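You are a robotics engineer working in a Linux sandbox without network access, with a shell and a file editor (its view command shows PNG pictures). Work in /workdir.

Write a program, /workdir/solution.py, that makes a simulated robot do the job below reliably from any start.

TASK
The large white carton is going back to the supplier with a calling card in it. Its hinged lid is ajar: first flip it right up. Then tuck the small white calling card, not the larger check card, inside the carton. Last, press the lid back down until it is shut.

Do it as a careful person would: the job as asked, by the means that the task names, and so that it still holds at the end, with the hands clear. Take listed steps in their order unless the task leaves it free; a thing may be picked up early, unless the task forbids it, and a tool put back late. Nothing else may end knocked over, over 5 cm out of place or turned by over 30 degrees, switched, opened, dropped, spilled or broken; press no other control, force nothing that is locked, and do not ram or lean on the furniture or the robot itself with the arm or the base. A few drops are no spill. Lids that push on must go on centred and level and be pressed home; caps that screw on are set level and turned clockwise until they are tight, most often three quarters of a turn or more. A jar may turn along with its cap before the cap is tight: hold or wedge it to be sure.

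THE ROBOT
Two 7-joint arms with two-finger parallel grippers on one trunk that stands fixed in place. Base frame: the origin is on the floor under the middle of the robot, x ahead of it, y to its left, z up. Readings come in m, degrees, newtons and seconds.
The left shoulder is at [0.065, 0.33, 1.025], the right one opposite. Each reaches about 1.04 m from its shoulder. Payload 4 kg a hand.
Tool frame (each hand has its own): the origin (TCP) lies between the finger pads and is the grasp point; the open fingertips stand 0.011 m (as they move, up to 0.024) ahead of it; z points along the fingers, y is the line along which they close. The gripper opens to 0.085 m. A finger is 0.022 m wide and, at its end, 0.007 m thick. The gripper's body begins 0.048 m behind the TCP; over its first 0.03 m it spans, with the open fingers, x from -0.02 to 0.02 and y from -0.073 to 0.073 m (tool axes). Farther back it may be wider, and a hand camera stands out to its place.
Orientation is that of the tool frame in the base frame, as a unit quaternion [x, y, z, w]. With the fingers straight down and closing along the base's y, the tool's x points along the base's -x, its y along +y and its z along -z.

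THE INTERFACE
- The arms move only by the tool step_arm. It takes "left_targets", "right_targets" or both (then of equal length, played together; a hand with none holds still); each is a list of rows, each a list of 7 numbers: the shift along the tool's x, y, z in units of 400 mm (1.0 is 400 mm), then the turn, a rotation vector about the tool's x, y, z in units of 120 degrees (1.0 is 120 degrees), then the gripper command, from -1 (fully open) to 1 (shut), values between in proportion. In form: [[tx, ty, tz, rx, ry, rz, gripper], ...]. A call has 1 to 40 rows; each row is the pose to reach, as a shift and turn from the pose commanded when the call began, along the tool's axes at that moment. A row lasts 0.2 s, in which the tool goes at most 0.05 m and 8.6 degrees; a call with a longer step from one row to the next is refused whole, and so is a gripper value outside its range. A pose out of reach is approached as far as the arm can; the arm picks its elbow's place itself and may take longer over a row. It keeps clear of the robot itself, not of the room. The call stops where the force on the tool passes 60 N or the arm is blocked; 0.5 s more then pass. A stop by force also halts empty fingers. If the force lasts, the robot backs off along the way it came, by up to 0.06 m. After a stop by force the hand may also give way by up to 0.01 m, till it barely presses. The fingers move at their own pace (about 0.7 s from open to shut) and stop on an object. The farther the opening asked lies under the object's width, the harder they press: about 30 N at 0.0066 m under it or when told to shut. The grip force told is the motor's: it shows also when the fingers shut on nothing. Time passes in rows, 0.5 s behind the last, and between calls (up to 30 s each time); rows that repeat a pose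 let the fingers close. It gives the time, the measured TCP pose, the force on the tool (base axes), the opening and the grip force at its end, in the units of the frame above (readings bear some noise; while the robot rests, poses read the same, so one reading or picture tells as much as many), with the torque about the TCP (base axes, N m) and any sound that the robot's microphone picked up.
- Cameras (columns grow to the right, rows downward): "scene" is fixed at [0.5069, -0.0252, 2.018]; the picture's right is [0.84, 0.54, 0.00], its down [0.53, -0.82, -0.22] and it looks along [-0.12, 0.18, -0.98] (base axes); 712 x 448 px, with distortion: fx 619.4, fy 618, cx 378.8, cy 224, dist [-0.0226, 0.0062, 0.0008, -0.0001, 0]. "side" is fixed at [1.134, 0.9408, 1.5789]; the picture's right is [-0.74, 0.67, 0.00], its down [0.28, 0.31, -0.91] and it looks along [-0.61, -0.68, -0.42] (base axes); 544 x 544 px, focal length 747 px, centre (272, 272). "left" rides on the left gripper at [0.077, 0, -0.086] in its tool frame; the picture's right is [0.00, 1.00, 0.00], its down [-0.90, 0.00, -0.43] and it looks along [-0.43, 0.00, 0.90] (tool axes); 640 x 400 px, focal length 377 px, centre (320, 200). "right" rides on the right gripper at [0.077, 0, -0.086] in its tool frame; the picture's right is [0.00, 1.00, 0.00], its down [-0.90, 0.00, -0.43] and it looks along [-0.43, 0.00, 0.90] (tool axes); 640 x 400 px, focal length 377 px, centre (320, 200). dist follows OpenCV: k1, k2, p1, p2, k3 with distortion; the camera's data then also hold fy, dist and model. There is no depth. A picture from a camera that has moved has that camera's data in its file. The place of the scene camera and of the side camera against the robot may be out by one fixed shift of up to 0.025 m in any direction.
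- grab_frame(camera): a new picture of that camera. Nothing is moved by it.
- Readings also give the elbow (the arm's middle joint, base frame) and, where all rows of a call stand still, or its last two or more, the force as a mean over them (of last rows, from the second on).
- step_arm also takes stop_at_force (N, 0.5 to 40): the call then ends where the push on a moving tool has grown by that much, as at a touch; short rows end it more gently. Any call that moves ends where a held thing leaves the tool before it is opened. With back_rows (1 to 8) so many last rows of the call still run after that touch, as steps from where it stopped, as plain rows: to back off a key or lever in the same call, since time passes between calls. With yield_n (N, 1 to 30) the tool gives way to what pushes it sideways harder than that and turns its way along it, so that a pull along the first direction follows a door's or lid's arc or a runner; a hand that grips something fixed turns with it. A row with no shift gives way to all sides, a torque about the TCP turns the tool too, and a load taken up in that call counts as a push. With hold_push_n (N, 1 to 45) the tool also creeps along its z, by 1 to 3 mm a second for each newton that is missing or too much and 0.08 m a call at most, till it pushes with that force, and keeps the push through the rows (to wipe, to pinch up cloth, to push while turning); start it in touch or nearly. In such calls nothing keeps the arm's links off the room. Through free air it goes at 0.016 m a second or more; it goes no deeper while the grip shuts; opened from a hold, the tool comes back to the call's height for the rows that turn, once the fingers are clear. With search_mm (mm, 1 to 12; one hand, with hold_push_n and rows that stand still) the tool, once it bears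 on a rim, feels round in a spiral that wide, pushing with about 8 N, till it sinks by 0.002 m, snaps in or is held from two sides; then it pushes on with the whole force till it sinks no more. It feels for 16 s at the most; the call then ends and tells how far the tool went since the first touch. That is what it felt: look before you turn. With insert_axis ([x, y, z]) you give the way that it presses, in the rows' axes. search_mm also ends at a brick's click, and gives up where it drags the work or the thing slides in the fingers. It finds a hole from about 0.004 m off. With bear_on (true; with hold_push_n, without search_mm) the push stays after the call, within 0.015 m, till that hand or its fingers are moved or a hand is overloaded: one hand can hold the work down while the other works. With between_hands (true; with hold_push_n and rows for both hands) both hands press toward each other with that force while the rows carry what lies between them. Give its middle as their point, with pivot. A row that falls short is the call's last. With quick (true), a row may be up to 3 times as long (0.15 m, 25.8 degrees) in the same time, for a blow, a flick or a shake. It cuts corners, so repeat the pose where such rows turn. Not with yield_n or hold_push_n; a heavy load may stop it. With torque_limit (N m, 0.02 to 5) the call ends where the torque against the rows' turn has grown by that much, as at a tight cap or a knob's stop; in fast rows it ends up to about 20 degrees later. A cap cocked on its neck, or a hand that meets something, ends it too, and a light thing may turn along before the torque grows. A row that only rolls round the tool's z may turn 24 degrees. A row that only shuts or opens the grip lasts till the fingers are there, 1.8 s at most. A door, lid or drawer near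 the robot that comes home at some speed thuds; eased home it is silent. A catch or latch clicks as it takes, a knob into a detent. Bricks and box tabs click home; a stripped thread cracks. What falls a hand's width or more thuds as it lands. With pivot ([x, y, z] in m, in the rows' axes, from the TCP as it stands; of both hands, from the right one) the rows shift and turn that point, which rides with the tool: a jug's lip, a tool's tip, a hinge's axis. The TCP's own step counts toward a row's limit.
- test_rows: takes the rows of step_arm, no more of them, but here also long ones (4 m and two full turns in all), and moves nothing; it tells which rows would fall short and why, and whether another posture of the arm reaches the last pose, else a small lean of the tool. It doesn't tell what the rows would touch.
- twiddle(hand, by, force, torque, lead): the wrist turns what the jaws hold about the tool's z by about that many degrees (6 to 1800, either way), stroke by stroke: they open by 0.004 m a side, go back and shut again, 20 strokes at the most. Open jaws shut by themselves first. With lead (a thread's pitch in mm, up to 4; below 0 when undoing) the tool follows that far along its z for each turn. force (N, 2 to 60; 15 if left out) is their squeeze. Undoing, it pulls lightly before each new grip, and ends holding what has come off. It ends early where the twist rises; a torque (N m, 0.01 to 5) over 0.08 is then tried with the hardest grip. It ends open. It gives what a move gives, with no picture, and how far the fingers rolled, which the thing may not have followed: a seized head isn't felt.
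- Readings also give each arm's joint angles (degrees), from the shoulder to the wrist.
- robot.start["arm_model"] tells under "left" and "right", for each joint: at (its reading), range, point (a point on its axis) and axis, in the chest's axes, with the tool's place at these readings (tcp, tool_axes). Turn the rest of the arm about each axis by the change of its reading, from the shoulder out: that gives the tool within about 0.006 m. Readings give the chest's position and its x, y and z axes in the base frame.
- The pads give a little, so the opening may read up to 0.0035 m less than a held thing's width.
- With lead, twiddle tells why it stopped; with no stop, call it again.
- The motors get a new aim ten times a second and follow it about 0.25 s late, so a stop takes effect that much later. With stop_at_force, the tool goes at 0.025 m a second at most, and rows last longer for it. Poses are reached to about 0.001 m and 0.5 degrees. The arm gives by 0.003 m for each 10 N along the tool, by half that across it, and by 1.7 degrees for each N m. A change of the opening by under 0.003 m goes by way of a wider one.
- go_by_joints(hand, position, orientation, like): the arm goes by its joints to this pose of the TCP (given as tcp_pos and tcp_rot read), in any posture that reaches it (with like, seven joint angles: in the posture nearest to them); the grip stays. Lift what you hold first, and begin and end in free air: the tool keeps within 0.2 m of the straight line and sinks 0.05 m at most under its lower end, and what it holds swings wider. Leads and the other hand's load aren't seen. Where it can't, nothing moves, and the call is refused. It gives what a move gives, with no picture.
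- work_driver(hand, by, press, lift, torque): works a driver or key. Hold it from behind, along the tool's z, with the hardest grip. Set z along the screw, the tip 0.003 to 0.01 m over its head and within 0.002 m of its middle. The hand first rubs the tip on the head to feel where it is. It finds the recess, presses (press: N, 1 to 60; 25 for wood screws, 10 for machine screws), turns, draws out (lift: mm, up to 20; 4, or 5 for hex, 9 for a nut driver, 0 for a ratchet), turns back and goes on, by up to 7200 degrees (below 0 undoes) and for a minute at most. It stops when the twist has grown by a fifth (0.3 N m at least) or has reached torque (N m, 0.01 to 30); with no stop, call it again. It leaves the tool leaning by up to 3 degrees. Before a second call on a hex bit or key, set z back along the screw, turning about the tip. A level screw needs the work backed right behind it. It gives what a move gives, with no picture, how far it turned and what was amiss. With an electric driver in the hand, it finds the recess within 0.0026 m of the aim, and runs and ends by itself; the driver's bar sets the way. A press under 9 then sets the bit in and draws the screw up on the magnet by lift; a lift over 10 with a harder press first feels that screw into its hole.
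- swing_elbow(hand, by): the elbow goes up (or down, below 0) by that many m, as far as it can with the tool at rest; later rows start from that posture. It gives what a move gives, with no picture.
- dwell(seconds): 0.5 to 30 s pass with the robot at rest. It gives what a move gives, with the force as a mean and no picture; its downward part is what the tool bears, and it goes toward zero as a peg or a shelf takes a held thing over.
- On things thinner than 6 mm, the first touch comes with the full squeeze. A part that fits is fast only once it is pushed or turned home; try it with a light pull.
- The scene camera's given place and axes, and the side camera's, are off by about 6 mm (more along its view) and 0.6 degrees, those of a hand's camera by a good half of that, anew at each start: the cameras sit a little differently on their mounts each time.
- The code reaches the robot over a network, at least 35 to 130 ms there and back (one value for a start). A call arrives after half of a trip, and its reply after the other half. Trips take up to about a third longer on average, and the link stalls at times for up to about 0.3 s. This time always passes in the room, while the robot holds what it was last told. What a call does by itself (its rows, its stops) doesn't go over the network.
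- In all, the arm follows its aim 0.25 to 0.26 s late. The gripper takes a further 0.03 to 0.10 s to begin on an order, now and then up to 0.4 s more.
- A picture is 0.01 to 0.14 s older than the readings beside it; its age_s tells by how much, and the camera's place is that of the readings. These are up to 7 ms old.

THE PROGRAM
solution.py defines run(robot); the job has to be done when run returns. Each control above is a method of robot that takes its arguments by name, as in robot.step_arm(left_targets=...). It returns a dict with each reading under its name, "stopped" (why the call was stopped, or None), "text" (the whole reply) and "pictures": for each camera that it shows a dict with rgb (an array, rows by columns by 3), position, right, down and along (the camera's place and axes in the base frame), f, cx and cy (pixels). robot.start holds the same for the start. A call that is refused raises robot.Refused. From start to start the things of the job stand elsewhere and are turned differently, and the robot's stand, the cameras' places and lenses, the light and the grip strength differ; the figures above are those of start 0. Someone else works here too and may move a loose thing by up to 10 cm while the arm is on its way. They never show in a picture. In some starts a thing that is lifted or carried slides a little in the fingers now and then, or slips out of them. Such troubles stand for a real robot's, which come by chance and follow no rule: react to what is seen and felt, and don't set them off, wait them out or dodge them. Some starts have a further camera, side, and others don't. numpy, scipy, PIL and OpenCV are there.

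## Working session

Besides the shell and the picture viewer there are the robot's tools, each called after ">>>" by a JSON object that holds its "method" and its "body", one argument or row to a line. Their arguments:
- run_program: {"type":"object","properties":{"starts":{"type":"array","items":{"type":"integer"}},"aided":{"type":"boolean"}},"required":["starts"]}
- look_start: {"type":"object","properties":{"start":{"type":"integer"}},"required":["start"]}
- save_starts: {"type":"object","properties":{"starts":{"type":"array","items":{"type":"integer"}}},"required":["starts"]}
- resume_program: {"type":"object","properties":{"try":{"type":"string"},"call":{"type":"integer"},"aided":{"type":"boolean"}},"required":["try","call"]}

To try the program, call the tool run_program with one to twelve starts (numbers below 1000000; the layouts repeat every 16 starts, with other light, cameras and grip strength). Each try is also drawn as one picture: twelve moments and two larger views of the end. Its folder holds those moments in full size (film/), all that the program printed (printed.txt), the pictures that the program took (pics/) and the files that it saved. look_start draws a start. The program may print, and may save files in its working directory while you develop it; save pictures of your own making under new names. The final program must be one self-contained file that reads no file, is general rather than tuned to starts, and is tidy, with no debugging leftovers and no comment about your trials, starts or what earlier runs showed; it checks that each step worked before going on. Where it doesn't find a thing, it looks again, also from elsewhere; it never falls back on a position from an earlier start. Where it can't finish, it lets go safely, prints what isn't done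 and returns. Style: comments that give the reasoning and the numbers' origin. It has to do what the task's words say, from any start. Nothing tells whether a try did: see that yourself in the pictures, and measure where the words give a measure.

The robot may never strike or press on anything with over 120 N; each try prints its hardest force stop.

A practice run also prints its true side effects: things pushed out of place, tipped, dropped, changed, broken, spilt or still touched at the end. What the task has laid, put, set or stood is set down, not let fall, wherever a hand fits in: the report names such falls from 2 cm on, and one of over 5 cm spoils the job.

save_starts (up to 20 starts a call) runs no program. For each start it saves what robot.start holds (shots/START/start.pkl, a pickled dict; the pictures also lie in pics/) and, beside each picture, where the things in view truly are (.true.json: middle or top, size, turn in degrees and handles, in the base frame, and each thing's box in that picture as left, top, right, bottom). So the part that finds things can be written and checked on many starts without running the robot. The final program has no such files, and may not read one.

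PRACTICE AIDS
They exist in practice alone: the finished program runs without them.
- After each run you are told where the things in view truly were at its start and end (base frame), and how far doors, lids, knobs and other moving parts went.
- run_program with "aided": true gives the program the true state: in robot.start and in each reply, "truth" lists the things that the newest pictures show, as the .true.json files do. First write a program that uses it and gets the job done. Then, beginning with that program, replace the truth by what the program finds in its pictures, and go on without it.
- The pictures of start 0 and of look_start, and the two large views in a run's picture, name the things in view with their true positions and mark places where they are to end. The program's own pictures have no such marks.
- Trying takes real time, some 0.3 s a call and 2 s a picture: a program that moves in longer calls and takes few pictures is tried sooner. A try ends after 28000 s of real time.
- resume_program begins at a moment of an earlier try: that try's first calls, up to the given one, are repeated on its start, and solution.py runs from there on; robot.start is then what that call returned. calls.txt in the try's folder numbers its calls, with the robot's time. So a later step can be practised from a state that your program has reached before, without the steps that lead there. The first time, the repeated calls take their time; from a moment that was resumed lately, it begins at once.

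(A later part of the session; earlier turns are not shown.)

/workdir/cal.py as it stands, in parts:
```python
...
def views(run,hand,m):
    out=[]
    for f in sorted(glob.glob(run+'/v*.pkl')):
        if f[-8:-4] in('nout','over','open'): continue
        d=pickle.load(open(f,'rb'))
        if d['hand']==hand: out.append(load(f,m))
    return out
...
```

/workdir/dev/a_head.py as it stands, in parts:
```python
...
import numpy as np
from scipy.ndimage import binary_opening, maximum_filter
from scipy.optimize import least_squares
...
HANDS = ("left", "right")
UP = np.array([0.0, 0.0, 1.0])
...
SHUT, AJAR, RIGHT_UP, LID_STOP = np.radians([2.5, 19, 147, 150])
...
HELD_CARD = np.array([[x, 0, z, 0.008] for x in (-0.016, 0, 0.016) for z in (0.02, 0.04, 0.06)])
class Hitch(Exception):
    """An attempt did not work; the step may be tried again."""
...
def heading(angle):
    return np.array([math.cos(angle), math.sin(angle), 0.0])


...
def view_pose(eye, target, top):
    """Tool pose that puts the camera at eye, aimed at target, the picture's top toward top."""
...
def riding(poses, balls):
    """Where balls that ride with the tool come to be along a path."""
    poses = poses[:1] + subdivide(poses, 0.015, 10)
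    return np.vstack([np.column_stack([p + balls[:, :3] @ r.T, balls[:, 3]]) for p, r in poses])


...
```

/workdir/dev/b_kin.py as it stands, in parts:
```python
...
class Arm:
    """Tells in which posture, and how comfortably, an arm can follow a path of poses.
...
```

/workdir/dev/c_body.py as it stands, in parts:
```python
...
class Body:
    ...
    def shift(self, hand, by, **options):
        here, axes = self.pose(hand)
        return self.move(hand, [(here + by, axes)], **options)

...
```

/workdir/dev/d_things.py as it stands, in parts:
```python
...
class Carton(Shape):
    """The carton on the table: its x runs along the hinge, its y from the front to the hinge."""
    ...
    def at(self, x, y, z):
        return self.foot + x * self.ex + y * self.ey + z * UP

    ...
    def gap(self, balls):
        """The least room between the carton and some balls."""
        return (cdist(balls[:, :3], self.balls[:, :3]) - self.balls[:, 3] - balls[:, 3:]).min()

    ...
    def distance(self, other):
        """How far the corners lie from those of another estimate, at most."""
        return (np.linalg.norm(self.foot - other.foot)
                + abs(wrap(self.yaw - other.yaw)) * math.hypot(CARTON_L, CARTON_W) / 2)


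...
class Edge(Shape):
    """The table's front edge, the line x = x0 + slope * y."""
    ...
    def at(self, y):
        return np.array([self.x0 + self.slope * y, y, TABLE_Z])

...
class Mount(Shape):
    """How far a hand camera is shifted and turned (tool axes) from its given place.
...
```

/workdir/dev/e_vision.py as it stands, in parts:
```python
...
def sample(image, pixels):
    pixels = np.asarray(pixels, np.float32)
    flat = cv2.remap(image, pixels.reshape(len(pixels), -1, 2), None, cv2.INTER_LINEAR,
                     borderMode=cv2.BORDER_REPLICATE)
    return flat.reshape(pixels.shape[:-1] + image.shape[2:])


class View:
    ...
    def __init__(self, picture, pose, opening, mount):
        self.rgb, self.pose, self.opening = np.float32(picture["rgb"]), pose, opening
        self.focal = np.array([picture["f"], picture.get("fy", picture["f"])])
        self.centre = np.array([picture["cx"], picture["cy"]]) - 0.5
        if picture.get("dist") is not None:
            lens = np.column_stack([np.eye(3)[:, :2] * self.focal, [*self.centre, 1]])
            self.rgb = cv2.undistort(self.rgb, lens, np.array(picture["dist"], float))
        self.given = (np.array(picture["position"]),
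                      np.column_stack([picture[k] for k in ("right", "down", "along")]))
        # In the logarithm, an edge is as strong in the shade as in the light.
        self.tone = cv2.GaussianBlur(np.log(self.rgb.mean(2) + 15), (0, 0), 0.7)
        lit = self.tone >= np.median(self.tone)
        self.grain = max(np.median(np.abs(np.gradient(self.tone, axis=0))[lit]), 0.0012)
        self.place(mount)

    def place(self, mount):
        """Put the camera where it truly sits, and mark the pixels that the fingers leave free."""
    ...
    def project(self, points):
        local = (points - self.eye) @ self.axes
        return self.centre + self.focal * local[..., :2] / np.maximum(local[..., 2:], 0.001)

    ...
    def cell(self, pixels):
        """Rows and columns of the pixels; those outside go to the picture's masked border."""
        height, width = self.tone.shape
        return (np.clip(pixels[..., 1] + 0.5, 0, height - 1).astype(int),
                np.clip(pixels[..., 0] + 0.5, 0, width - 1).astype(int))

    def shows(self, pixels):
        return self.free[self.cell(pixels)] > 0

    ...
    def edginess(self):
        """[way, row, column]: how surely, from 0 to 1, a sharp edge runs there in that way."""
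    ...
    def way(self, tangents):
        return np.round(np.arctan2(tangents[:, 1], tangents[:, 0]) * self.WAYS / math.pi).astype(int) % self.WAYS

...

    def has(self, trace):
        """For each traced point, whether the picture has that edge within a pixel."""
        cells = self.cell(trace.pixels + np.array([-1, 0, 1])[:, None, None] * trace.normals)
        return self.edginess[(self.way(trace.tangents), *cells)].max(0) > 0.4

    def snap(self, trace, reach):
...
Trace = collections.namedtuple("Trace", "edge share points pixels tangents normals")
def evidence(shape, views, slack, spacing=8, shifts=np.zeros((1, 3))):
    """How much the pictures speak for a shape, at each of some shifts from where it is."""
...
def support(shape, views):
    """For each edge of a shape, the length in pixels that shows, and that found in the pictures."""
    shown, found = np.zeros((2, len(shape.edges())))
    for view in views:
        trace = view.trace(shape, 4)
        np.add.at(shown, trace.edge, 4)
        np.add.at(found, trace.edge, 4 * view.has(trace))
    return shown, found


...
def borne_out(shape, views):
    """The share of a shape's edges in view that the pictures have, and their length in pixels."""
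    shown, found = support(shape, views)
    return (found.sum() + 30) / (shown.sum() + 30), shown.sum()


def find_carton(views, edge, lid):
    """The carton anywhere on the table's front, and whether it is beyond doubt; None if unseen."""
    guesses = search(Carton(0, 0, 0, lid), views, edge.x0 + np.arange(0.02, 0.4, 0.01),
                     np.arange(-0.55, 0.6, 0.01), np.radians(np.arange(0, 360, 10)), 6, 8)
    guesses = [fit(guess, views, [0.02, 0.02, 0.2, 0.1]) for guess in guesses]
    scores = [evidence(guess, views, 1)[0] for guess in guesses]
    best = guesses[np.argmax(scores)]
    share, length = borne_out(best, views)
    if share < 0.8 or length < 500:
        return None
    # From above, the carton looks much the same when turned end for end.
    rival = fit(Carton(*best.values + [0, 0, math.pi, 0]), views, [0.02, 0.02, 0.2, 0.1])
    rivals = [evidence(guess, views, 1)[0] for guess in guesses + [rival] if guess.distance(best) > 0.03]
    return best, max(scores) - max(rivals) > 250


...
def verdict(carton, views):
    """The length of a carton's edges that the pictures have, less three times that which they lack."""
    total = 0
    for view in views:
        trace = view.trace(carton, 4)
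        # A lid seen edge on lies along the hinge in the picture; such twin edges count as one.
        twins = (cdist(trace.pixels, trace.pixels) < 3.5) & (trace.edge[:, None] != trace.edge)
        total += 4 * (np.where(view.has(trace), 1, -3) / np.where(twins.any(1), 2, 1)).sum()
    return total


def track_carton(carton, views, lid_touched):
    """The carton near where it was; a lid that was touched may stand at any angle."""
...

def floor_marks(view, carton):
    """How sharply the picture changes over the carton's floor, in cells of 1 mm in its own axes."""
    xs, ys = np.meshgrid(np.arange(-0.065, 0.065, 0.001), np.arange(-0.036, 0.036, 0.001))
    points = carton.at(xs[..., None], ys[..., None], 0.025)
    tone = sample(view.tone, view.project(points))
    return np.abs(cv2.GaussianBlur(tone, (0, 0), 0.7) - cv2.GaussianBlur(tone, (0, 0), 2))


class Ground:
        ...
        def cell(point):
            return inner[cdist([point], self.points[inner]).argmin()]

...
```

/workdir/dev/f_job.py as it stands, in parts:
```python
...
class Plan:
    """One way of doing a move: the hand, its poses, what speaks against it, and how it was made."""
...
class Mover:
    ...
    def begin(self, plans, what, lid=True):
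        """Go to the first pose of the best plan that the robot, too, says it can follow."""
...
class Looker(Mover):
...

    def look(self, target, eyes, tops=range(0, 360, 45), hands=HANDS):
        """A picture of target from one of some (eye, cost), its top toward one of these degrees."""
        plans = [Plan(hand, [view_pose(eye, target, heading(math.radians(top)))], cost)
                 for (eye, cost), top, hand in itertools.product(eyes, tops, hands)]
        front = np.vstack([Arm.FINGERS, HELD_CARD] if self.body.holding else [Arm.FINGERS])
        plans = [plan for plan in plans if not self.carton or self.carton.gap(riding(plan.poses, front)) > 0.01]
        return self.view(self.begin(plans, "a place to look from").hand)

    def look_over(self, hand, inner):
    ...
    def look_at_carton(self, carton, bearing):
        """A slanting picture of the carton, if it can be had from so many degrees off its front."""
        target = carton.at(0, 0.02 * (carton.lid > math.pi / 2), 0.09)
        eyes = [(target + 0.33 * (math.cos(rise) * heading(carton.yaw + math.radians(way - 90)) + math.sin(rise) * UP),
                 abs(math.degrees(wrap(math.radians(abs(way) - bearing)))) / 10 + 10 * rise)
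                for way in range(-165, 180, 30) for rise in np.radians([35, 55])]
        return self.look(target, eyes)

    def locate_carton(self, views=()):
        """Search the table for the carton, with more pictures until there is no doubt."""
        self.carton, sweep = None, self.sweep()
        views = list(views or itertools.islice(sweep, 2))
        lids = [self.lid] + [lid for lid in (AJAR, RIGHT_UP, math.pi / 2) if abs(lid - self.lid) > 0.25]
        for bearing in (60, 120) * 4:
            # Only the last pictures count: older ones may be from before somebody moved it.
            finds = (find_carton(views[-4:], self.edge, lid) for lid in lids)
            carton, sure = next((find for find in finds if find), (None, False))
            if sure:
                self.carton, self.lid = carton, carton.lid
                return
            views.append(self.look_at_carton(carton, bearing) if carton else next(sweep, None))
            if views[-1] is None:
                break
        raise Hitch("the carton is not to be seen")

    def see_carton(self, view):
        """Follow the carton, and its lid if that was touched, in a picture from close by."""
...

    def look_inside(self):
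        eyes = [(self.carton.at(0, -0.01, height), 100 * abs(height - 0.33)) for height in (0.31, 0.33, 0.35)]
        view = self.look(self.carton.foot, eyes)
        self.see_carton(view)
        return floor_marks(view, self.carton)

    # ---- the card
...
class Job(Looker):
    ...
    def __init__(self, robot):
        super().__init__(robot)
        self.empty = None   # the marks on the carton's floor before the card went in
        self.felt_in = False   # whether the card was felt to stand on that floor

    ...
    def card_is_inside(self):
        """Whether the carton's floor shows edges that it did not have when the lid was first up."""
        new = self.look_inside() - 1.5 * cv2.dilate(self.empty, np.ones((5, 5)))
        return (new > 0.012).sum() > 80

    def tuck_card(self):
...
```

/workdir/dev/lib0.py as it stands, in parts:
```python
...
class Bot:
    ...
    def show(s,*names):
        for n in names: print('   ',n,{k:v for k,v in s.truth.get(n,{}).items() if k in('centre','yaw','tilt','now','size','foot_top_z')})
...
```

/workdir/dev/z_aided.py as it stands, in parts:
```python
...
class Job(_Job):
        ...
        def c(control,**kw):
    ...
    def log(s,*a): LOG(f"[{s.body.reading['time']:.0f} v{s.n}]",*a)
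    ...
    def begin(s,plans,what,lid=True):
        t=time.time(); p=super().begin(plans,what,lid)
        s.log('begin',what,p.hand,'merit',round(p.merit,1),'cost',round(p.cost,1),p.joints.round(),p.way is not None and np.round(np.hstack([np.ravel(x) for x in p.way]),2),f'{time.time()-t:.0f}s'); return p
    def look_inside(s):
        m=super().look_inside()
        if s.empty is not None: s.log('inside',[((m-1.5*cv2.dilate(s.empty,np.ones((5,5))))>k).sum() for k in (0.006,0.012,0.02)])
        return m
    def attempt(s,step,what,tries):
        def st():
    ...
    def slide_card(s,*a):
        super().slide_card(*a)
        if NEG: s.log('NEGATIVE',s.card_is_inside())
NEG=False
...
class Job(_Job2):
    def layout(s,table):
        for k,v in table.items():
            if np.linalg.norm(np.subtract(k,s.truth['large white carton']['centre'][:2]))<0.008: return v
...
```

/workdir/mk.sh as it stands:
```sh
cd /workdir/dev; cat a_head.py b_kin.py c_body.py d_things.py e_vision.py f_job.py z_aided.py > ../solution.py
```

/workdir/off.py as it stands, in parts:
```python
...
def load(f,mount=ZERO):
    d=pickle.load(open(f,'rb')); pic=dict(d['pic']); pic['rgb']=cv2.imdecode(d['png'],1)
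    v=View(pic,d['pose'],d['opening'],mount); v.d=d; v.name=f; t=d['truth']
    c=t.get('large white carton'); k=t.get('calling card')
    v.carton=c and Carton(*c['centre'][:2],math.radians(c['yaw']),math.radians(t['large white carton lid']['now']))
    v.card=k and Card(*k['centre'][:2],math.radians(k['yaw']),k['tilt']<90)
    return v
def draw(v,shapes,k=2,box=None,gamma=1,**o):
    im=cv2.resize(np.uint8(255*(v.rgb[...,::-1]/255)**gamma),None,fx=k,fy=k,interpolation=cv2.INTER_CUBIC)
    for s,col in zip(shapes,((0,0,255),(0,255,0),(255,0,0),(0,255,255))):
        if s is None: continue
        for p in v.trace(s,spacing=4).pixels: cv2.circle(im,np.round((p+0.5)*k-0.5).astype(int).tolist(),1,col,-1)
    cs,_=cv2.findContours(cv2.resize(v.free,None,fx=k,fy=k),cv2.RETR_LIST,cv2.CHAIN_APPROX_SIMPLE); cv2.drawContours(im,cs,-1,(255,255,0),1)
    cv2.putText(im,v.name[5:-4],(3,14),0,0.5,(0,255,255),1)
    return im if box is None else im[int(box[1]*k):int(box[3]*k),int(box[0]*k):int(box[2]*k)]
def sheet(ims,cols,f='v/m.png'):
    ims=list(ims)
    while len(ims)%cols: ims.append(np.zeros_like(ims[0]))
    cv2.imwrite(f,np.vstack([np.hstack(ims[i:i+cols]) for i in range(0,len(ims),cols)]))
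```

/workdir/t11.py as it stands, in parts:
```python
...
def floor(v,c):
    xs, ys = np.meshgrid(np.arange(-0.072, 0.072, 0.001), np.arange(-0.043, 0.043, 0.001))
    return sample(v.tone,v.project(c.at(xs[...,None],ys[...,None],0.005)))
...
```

```bash
cd /workdir; grep -n "v3[2-6]\]" runs/023_start50/log.txt | cut -c1-200; grep -n "HITCH" runs/020_start10/log.txt | head -3; ls runs/020_start10/*.pkl | sed -n 18,26p; cat > t15.py <<'E'
from off import *
ims=[]
for f in sys.argv[1:]:
    d=pickle.load(open(f,'rb')); v=load(f,Mount(*d['mount'])); c0=Carton(*d['carton']); c=track_carton(c0,[v],True)
    print(f,c0.values,c.values,v.carton.values,borne_out(c,[v]),borne_out(v.carton,[v])); print(np.array(support(c,[v])))
    ims+=[draw(v,[],1.3),draw(v,[c],1.3)]
sheet(ims,2)
E
python t15.py runs/023_start50/v034*.pkl $(ls runs/020_start10/v02[0-9]*look_at_carton.pkl | head -1)
```

```text
57:[316 v32] carton ('err', array([-2. ,  0.5,  0.1,  0.9]), 'lid', 21.6) [   0.99 1436.  ]
58:[325 v32] begin the lid's top left merit 17.3 cost 3.8 [-1.  7.  0. 77.  0. 81. -1.] [ 0.01 -0.26  0.    1.57] 11s
59:[327 v33] carton ('err', array([ 1.3, -0. , -0.1, -1. ]), 'lid', 19.7) [   0.99 1020.  ]
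61:[340 v33] begin a place to look from left merit 14.7 cost 6.1 [ 29. -12. -20. 112.  44.  70.  22.] False 5s
62:[340 v34] carton None None
63:[340 v34] HITCH the carton is not where it was
64:[344 v34] begin a place to look from left merit 19.1 cost 0 [-42.   7. -34.  59. -16.  89.   1.] False 6s
65:[349 v35] begin a place to look from left merit 19.5 cost 0 [ -95.  -24. -111.   56.   -5.   88.  -22.] False 8s
66:[365 v36] begin a place to look from right merit 12.2 cost 7.6 [ 13.  32. -25.  70. -37.  51. -17.] False 24s
42:[224 v22] HITCH the carton is not where it was
53:[354 v32] HITCH the carton is not to be seen
65:[452 v42] HITCH the carton is not to be seen
runs/020_start10/v018_turn_lid.pkl
runs/020_start10/v019_turn_lid.pkl
runs/020_start10/v020_turn_lid.pkl
runs/020_start10/v021_press_lid.pkl
runs/020_start10/v022_look_at_carton.pkl
runs/020_start10/v023_look_over.pkl
runs/020_start10/v024_look_over.pkl
runs/020_start10/v025_look_at_carton.pkl
runs/020_start10/v026_look_at_carton.pkl
runs/023_start50/v034_look_at_carton.pkl [0.542 0.339 4.746 0.   ] [0.541 0.339 4.742 0.   ] [ 0.542  0.339 -1.536 -0.   ] (np.float64(0.8341307814992025), np.float64(1224.0)) (np.float64(0.8373205741626795), np.float64(1224.0))
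[[148.  96.   0.   0. 144. 104.   0.   0.  84. 104. 100.   0. 140. 104. 148.  52.   0.]
 [148.  96.   0.   0. 144.   4.   0.   0.  84. 104. 100.   0. 140.   0. 144.  52.   0.]]
runs/020_start10/v022_look_at_carton.pkl [0.555 0.169 0.657 0.   ] [0.556 0.17  0.654 0.015] [ 0.556  0.169  0.646 -0.   ] (np.float64(0.9695431472081218), np.float64(1152.0)) (np.float64(0.9563025210084034), np.float64(1160.0))
[[152.   0.   0.  96. 168.   0.   0.  56. 100.  96.   0.  44. 168.  96. 124.  52.   0.]
 [152.   0.   0.  92. 148.   0.   0.  52.  96.  96.   0.  44. 164.  96. 124.  52.   0.]]
```

View /workdir/v/m.png

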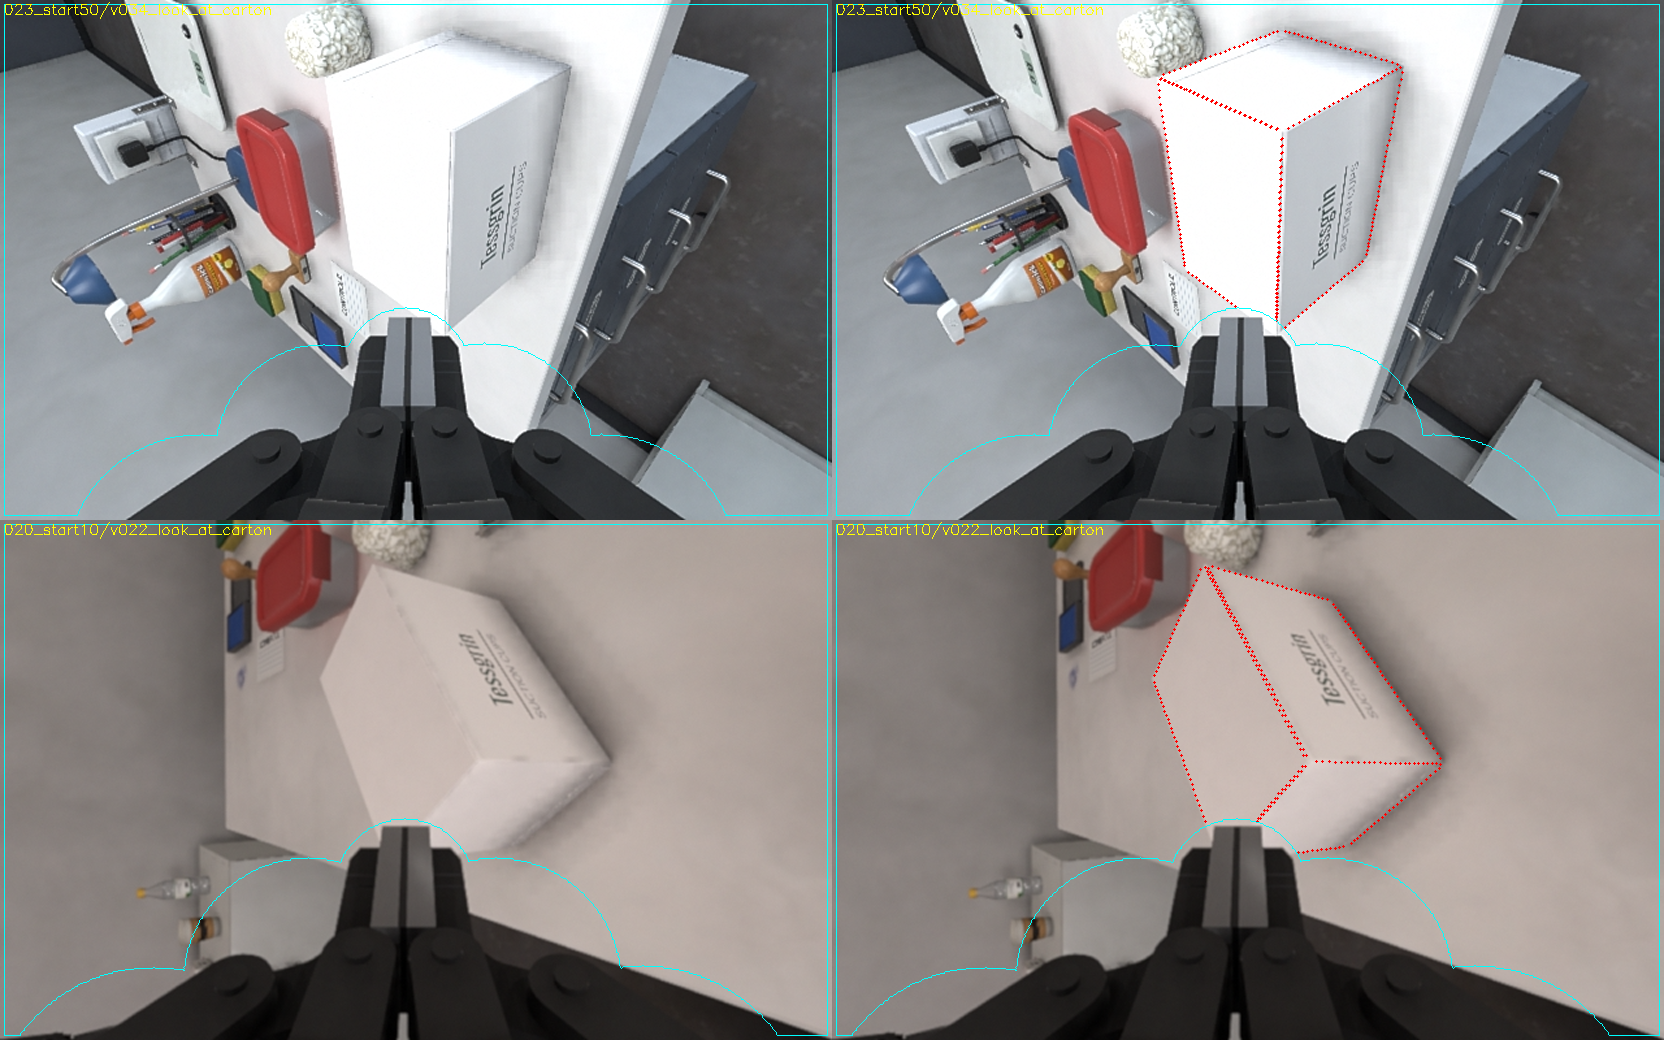

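```bash
cd /workdir; python - <<'E'
import re
def sub(f,a,b):
    s=open(f).read(); assert s.count(a)==1,(f,a,s.count(a)); open(f,'w').write(s.replace(a,b))
V='dev/e_vision.py'; J='dev/f_job.py'
sub(V,'''    def has(self, trace):
        """For each traced point, whether the picture has that edge within a pixel."""
        cells = self.cell(trace.pixels + np.array([-1, 0, 1])[:, None, None] * trace.normals)
        return self.edginess[(self.way(trace.tangents), *cells)].max(0) > 0.4
''','''    def check(self, shape):
        """A shape's trace, every 4 pixels, and where the picture has that edge within a pixel."""
        trace = self.trace(shape, 4)
        # Where the picture is burnt out white, no edge can show.
        trace = Trace(*(a[~self.burnt[self.cell(trace.pixels)]] for a in trace))
        cells = self.cell(trace.pixels + np.array([-1, 0, 1])[:, None, None] * trace.normals)
        return trace, self.edginess[(self.way(trace.tangents), *cells)].max(0) > 0.4
''')
sub(V,'''        self.place(mount)

''','''        self.burnt = cv2.erode(self.rgb.mean(2), np.ones((5, 5))) > 250
        self.place(mount)

''')
sub(V,'''        trace = view.trace(shape, 4)
        np.add.at(shown, trace.edge, 4)
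        np.add.at(found, trace.edge, 4 * view.has(trace))
''','''        trace, there = view.check(shape)
        np.add.at(shown, trace.edge, 4)
        np.add.at(found, trace.edge, 4 * there)
''')
sub(V,'''        trace = view.trace(carton, 4)
        # A lid''','''        trace, there = view.check(carton)
        # A lid''')
sub(V,'np.where(view.has(trace), 1, -3)','np.where(there, 1, -3)')
sub(V,'''    rivals = [evidence(guess, views, 1)[0] for guess in guesses + [rival] if guess.distance(best) > 0.03]
    return best, max(scores) - max(rivals) > 250
''','''    rivals = [guess for guess in guesses + [rival] if guess.distance(best) > 0.03]
    if max(lid, best.lid) < SHUT:
        # Once it is shut it looks exactly the same, and which end is which no longer matters.
        rivals = [guess for guess in rivals if guess.distance(rival) > 0.03]
    return best, all(evidence(guess, views, 1)[0] < max(scores) - 250 for guess in rivals)
''')
sub(V,'''def floor_marks(view, carton):
    """How sharply the picture changes over the carton's floor, in cells of 1 mm in its own axes."""
    xs, ys = np.meshgrid(np.arange(-0.065, 0.065, 0.001), np.arange(-0.036, 0.036, 0.001))
    points = carton.at(xs[..., None], ys[..., None], 0.025)
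    tone = sample(view.tone, view.project(points))
    return np.abs(cv2.GaussianBlur(tone, (0, 0), 0.7) - cv2.GaussianBlur(tone, (0, 0), 2))
''','''class Floor:
    """The bottom of the open carton as a picture shows it, in cells of 1 mm in the carton's axes."""

    def __init__(self, view, carton, vantage):
        self.carton, self.vantage = carton, vantage
        xs, ys = np.meshgrid(np.arange(-0.065, 0.065, 0.001), np.arange(-0.036, 0.036, 0.001))
        pixels = view.project(carton.at(xs[..., None], ys[..., None], 0.025))
        self.tone = sample(view.tone, pixels)
        sharp, soft = (cv2.GaussianBlur(self.tone, (0, 0), s) for s in (0.7, 2))
        self.marks, self.shown = np.abs(sharp - soft), view.shows(pixels)

    def has_card(self, empty):
        """Whether the card is there, by what has changed from the empty carton."""
        # Leaning on a cup, it adds 200 cells or more of edges; grain and glints add under 30.
        new = (self.marks - 1.5 * cv2.dilate(empty.marks, np.ones((5, 5)))) * self.shown
        if (new > 0.012).sum() > 80:
            return True
        # Flat and face down, it is only a patch 3 % brighter than the floor. The shading in
        # the carton differs by more from place to place, but by just 1 % from the same place.
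        change = cv2.GaussianBlur(self.tone - empty.tone, (0, 0), 1.5)[::2, ::2]
        patch = percentile_filter(change - np.median(change), 30, 13, mode="constant").max()
        return self.vantage == empty.vantage and self.carton.distance(empty.carton) < 0.01 and patch > 0.018
''')
sub('dev/a_head.py','binary_opening, maximum_filter','binary_opening, maximum_filter, percentile_filter')
sub(J,'''    def look(self, target, eyes, tops=range(0, 360, 45), hands=HANDS):
        """A picture of target from one of some (eye, cost), its top toward one of these degrees."""
        plans = [Plan(hand, [view_pose(eye, target, heading(math.radians(top)))], cost)
                 for (eye, cost), top, hand in itertools.product(eyes, tops, hands)]
        front = np.vstack([Arm.FINGERS, HELD_CARD] if self.body.holding else [Arm.FINGERS])
        plans = [plan for plan in plans if not self.carton or self.carton.gap(riding(plan.poses, front)) > 0.01]
        return self.view(self.begin(plans, "a place to look from").hand)
''','''    def vantages(self, target, eyes, tops=range(0, 360, 45), hands=HANDS):
        """Plans for seeing target from one of some (eye, cost), the picture's top toward these degrees."""
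        plans = [Plan(hand, [view_pose(eye, target, heading(math.radians(top)))], cost, (hand, i, top))
                 for (i, (eye, cost)), top, hand in itertools.product(enumerate(eyes), tops, hands)]
        front = np.vstack([Arm.FINGERS, HELD_CARD] if self.body.holding else [Arm.FINGERS])
        return [plan for plan in plans if not self.carton or self.carton.gap(riding(plan.poses, front)) > 0.01]

    def look(self, target, eyes, **choices):
        return self.view(self.begin(self.vantages(target, eyes, **choices), "a place to look from").hand)
''')
sub(J,'''            finds = (find_carton(views[-4:], self.edge, lid) for lid in lids)
            carton, sure = next((find for find in finds if find), (None, False))
            if sure:
                self.carton, self.lid = carton, carton.lid
                return
            views.append(self.look_at_carton(carton, bearing) if carton else next(sweep, None))
''','''            likely = None
            for carton, sure in filter(None, (find_carton(views[-4:], self.edge, lid) for lid in lids)):
                if sure:
                    self.carton, self.lid = carton, carton.lid
                    return
                likely = likely or carton
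            views.append(self.look_at_carton(likely, bearing) if likely else next(sweep, None))
''')
sub(J,'''    def look_inside(self):
        eyes = [(self.carton.at(0, -0.01, height), 100 * abs(height - 0.33)) for height in (0.31, 0.33, 0.35)]
        view = self.look(self.carton.foot, eyes)
        self.see_carton(view)
        return floor_marks(view, self.carton)
''','''    def look_inside(self, like=None):
        """The carton's floor; if that can be had, from the same place as in an earlier look."""
        eyes = [(self.carton.at(0, -0.01, height), 100 * abs(height - 0.33)) for height in (0.31, 0.33, 0.35)]
        plans = self.vantages(self.carton.foot, eyes)
        for plan in plans:
            plan.cost -= 20 * bool(like and plan.way == like.vantage)
        plan = self.begin(plans, "a place to look into the carton from")
        view = self.view(plan.hand)
        self.see_carton(view)
        return Floor(view, self.carton, plan.way)
''')
sub(J,'''        """Whether the carton's floor shows edges that it did not have when the lid was first up."""
        new = self.look_inside() - 1.5 * cv2.dilate(self.empty, np.ones((5, 5)))
        return (new > 0.012).sum() > 80
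''','''        return self.card_lifted and self.look_inside(self.empty).has_card(self.empty)
''')
sub(J,"# the marks on the carton's floor before","# the carton's floor before")
Z='dev/z_aided.py'
sub(Z,'''    def look_inside(s):
        m=super().look_inside()
        if s.empty is not None: s.log('inside',[((m-1.5*cv2.dilate(s.empty,np.ones((5,5))))>k).sum() for k in (0.006,0.012,0.02)])
        return m
''','''    def look_inside(s,like=None):
        m=super().look_inside(like)
        if like:
            ch=cv2.GaussianBlur(m.tone-like.tone,(0,0),1.5)[::2,::2]
            s.log('inside',int((((m.marks-1.5*cv2.dilate(like.marks,np.ones((5,5))))*m.shown)>0.012).sum()),round(float(percentile_filter(ch-np.median(ch),30,13,mode='constant').max()),3),m.vantage==like.vantage,round(m.carton.distance(like.carton),4))
        return m
''')
sub(Z,"p.way is not None and np.round(np.hstack([np.ravel(x) for x in p.way]),2)","p.way is not None and (p.way if isinstance(p.way[0],str) else np.round(np.hstack([np.ravel(x) for x in p.way]),2))")
sub(Z,"if NEG: s.log('NEGATIVE',s.card_is_inside())","if NEG: s.log('NEGATIVE',s.look_inside(s.empty).has_card(s.empty))")
open(Z,'a').write('''SHIFT={}   # carton key: (stage, dx, dy, dyaw): the belief is made wrong, as if somebody had moved the carton
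FAULT={}
_Job3=Job
class Job(_Job3):
    def fool(s,stage):
        t=s.layout(SHIFT) if SHIFT else None
        if t and t[0]==stage and not hasattr(s,'fooled'):
            s.fooled=True; s.carton=Carton(*s.carton.values+[t[1],t[2],math.radians(t[3]),0]); s.log('FOOLED',t)
    def turn_lid(s,opening):
        s.fool('open' if opening else 'shut'); super().turn_lid(opening)
    def press_lid(s):
        s.fool('press'); super().press_lid()
    def fetch_card(s):
        s.fool('fetch'); return super().fetch_card()
    def carry_card(s,plan):
        s.fool('carry'); super().carry_card(plan)
    def pinch_card(s,plan):
        t=s.layout(FAULT) if FAULT else None
        if t=='miss' and not hasattr(s,'missed'):
            s.missed=True; g=s.body.grip
            def grip(hand,o):
                if o==0.0:
                    s.body.grip=g; s.body.shift(hand,-0.035*plan.poses[0][1][:,2]); g(hand,o); s.body.shift(hand,0.025*UP); plan.way=plan.way
                else: g(hand,o)
            s.body.grip=grip
        super().pinch_card(plan)
    def stand_card(s,path):
        t=s.layout(FAULT) if FAULT else None
        import sys; who=sys._getframe(1).f_code.co_name
        if t=='never' and who=='tuck_card': raise Hitch('TEST never')
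        if t=='once' and not hasattr(s,'once'): s.once=True; raise Hitch('TEST once')
        return super().stand_card(path)
''')
E
sh mk.sh; grep -n "view.has\|floor_marks" *.py | grep -v "^t1[0-4]"; python t15.py runs/023_start50/v034*.pkl; cat t8.py
```

```text
runs/023_start50/v034_look_at_carton.pkl [0.542 0.339 4.746 0.   ] [0.541 0.339 4.742 0.   ] [ 0.542  0.339 -1.536 -0.   ] (np.float64(0.9188712522045855), np.float64(1104.0)) (np.float64(0.9292035398230089), np.float64(1100.0))
[[148.  96.   0.   0. 144.  44.   0.   0.  84. 104. 100.   0. 140.  44. 148.  52.   0.]
 [148.  96.   0.   0. 144.   0.   0.   0.  84. 104. 100.   0. 140.   0. 144.  52.   0.]]
from off import *
import multiprocessing as mp
def one(f):
    d=pickle.load(open(f,'rb'))
    if d['carton'] is None or 'large white carton' not in d['truth']: return
    v=load(f,Mount(*d['mount'])); views=[v]; lee=[0.002,0.002,0.02,0.1]
    g=Carton(*d['carton'][:3],v.carton.lid); t=fit(g,views,lee)
    guesses = [Carton(*g.values[:3], lid) for lid in np.radians(np.arange(0, 151, 2.5))]
    scores = np.array([evidence(rival, views, 4)[0] for rival in guesses])
    peaks = sorted(np.flatnonzero(scores == maximum_filter(scores, 5)), key=lambda i: -scores[i])
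    r=[fit(guesses[i],views,lee) for i in peaks[:3]]
    return f,round(math.degrees(v.carton.lid)),[(round(math.degrees(c.lid)),verdict(c,views)-verdict(t,views)) for c in r if abs(c.lid-t.lid)>0.05]
if __name__=='__main__':
    fs=[f for r in sys.argv[1:] for f in sorted(glob.glob(r+'/v*.pkl')) if any(t in f for t in ('turn_lid','press_lid','look_at_carton'))]
    R=[r for r in mp.Pool(2).map(one,fs) if r]; print(len(R))
    for f,lid,out in R:
        if any(g>0 for _,g in out): print(f[5:],lid,[(a,int(b)) for a,b in out])
```

```bash
cd /workdir; cat > t16.py <<'E'
from off import *
for r,a in (('runs/023_start50',35),('runs/020_start10',23)):
    vs=[]
    for i in range(a,a+4):
        f=glob.glob(f'{r}/v{i:03d}*.pkl')[0]; d=pickle.load(open(f,'rb')); vs.append(load(f,Mount(*d['mount'])))
        if len(vs)>1:
            t=time.time(); o=find_carton(vs,Edge(*d['edge']),0.0); print(f,o and (o[0].values,o[1]),vs[0].carton.values,round(time.time()-t))
E
python t16.py; time python t8.py runs/021_start* runs/023_start50
```

```text
runs/023_start50/v036_look_over.pkl (array([0.542, 0.339, 1.599, 0.009]), True) [ 0.542  0.339 -1.536 -0.   ] 3
runs/023_start50/v037_look_at_carton.pkl (array([0.542, 0.339, 1.601, 0.009]), True) [ 0.542  0.339 -1.536 -0.   ] 5
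runs/023_start50/v038_look_at_carton.pkl (array([0.542, 0.339, 4.743, 0.005]), True) [ 0.542  0.339 -1.536 -0.   ] 6
runs/020_start10/v024_look_over.pkl (array([0.556, 0.168, 3.798, 0.007]), True) [ 0.556  0.169  0.646 -0.   ] 3
runs/020_start10/v025_look_at_carton.pkl (array([0.556, 0.168, 3.8  , 0.001]), True) [ 0.556  0.169  0.646 -0.   ] 4
runs/020_start10/v026_look_at_carton.pkl (array([0.556, 0.168, 3.801, 0.007]), True) [ 0.556  0.169  0.646 -0.   ] 7
72
023_start50/v008_turn_lid.pkl 147 [(150, 54), (69, -284), (0, -344)]
real	0m10.978s
user	0m18.215s
sys	0m0.419s
```

```bash
cd /workdir; sh mk.sh; cat >> solution.py <<'E'
SHIFT={(0.601,0.163):('open',0.0,0.08,10),(0.507,0.174):('open',0.05,-0.06,-15),(0.599,0.108):('fetch',-0.03,0.08,0),(0.497,0.07):('carry',0.06,0.06,10),(0.534,0.232):('shut',0,-0.09,0),(0.516,0.135):('press',0.04,0.07,-10)}
FAULT={(0.537,-0.083):'miss',(0.525,0.302):'never',(0.557,0.17):'once'}
DROP={(0.507,0.349):0.005,(0.638,0.091):0.03,(0.466,0.029):0.002}
E
```

```text
(no output)
```

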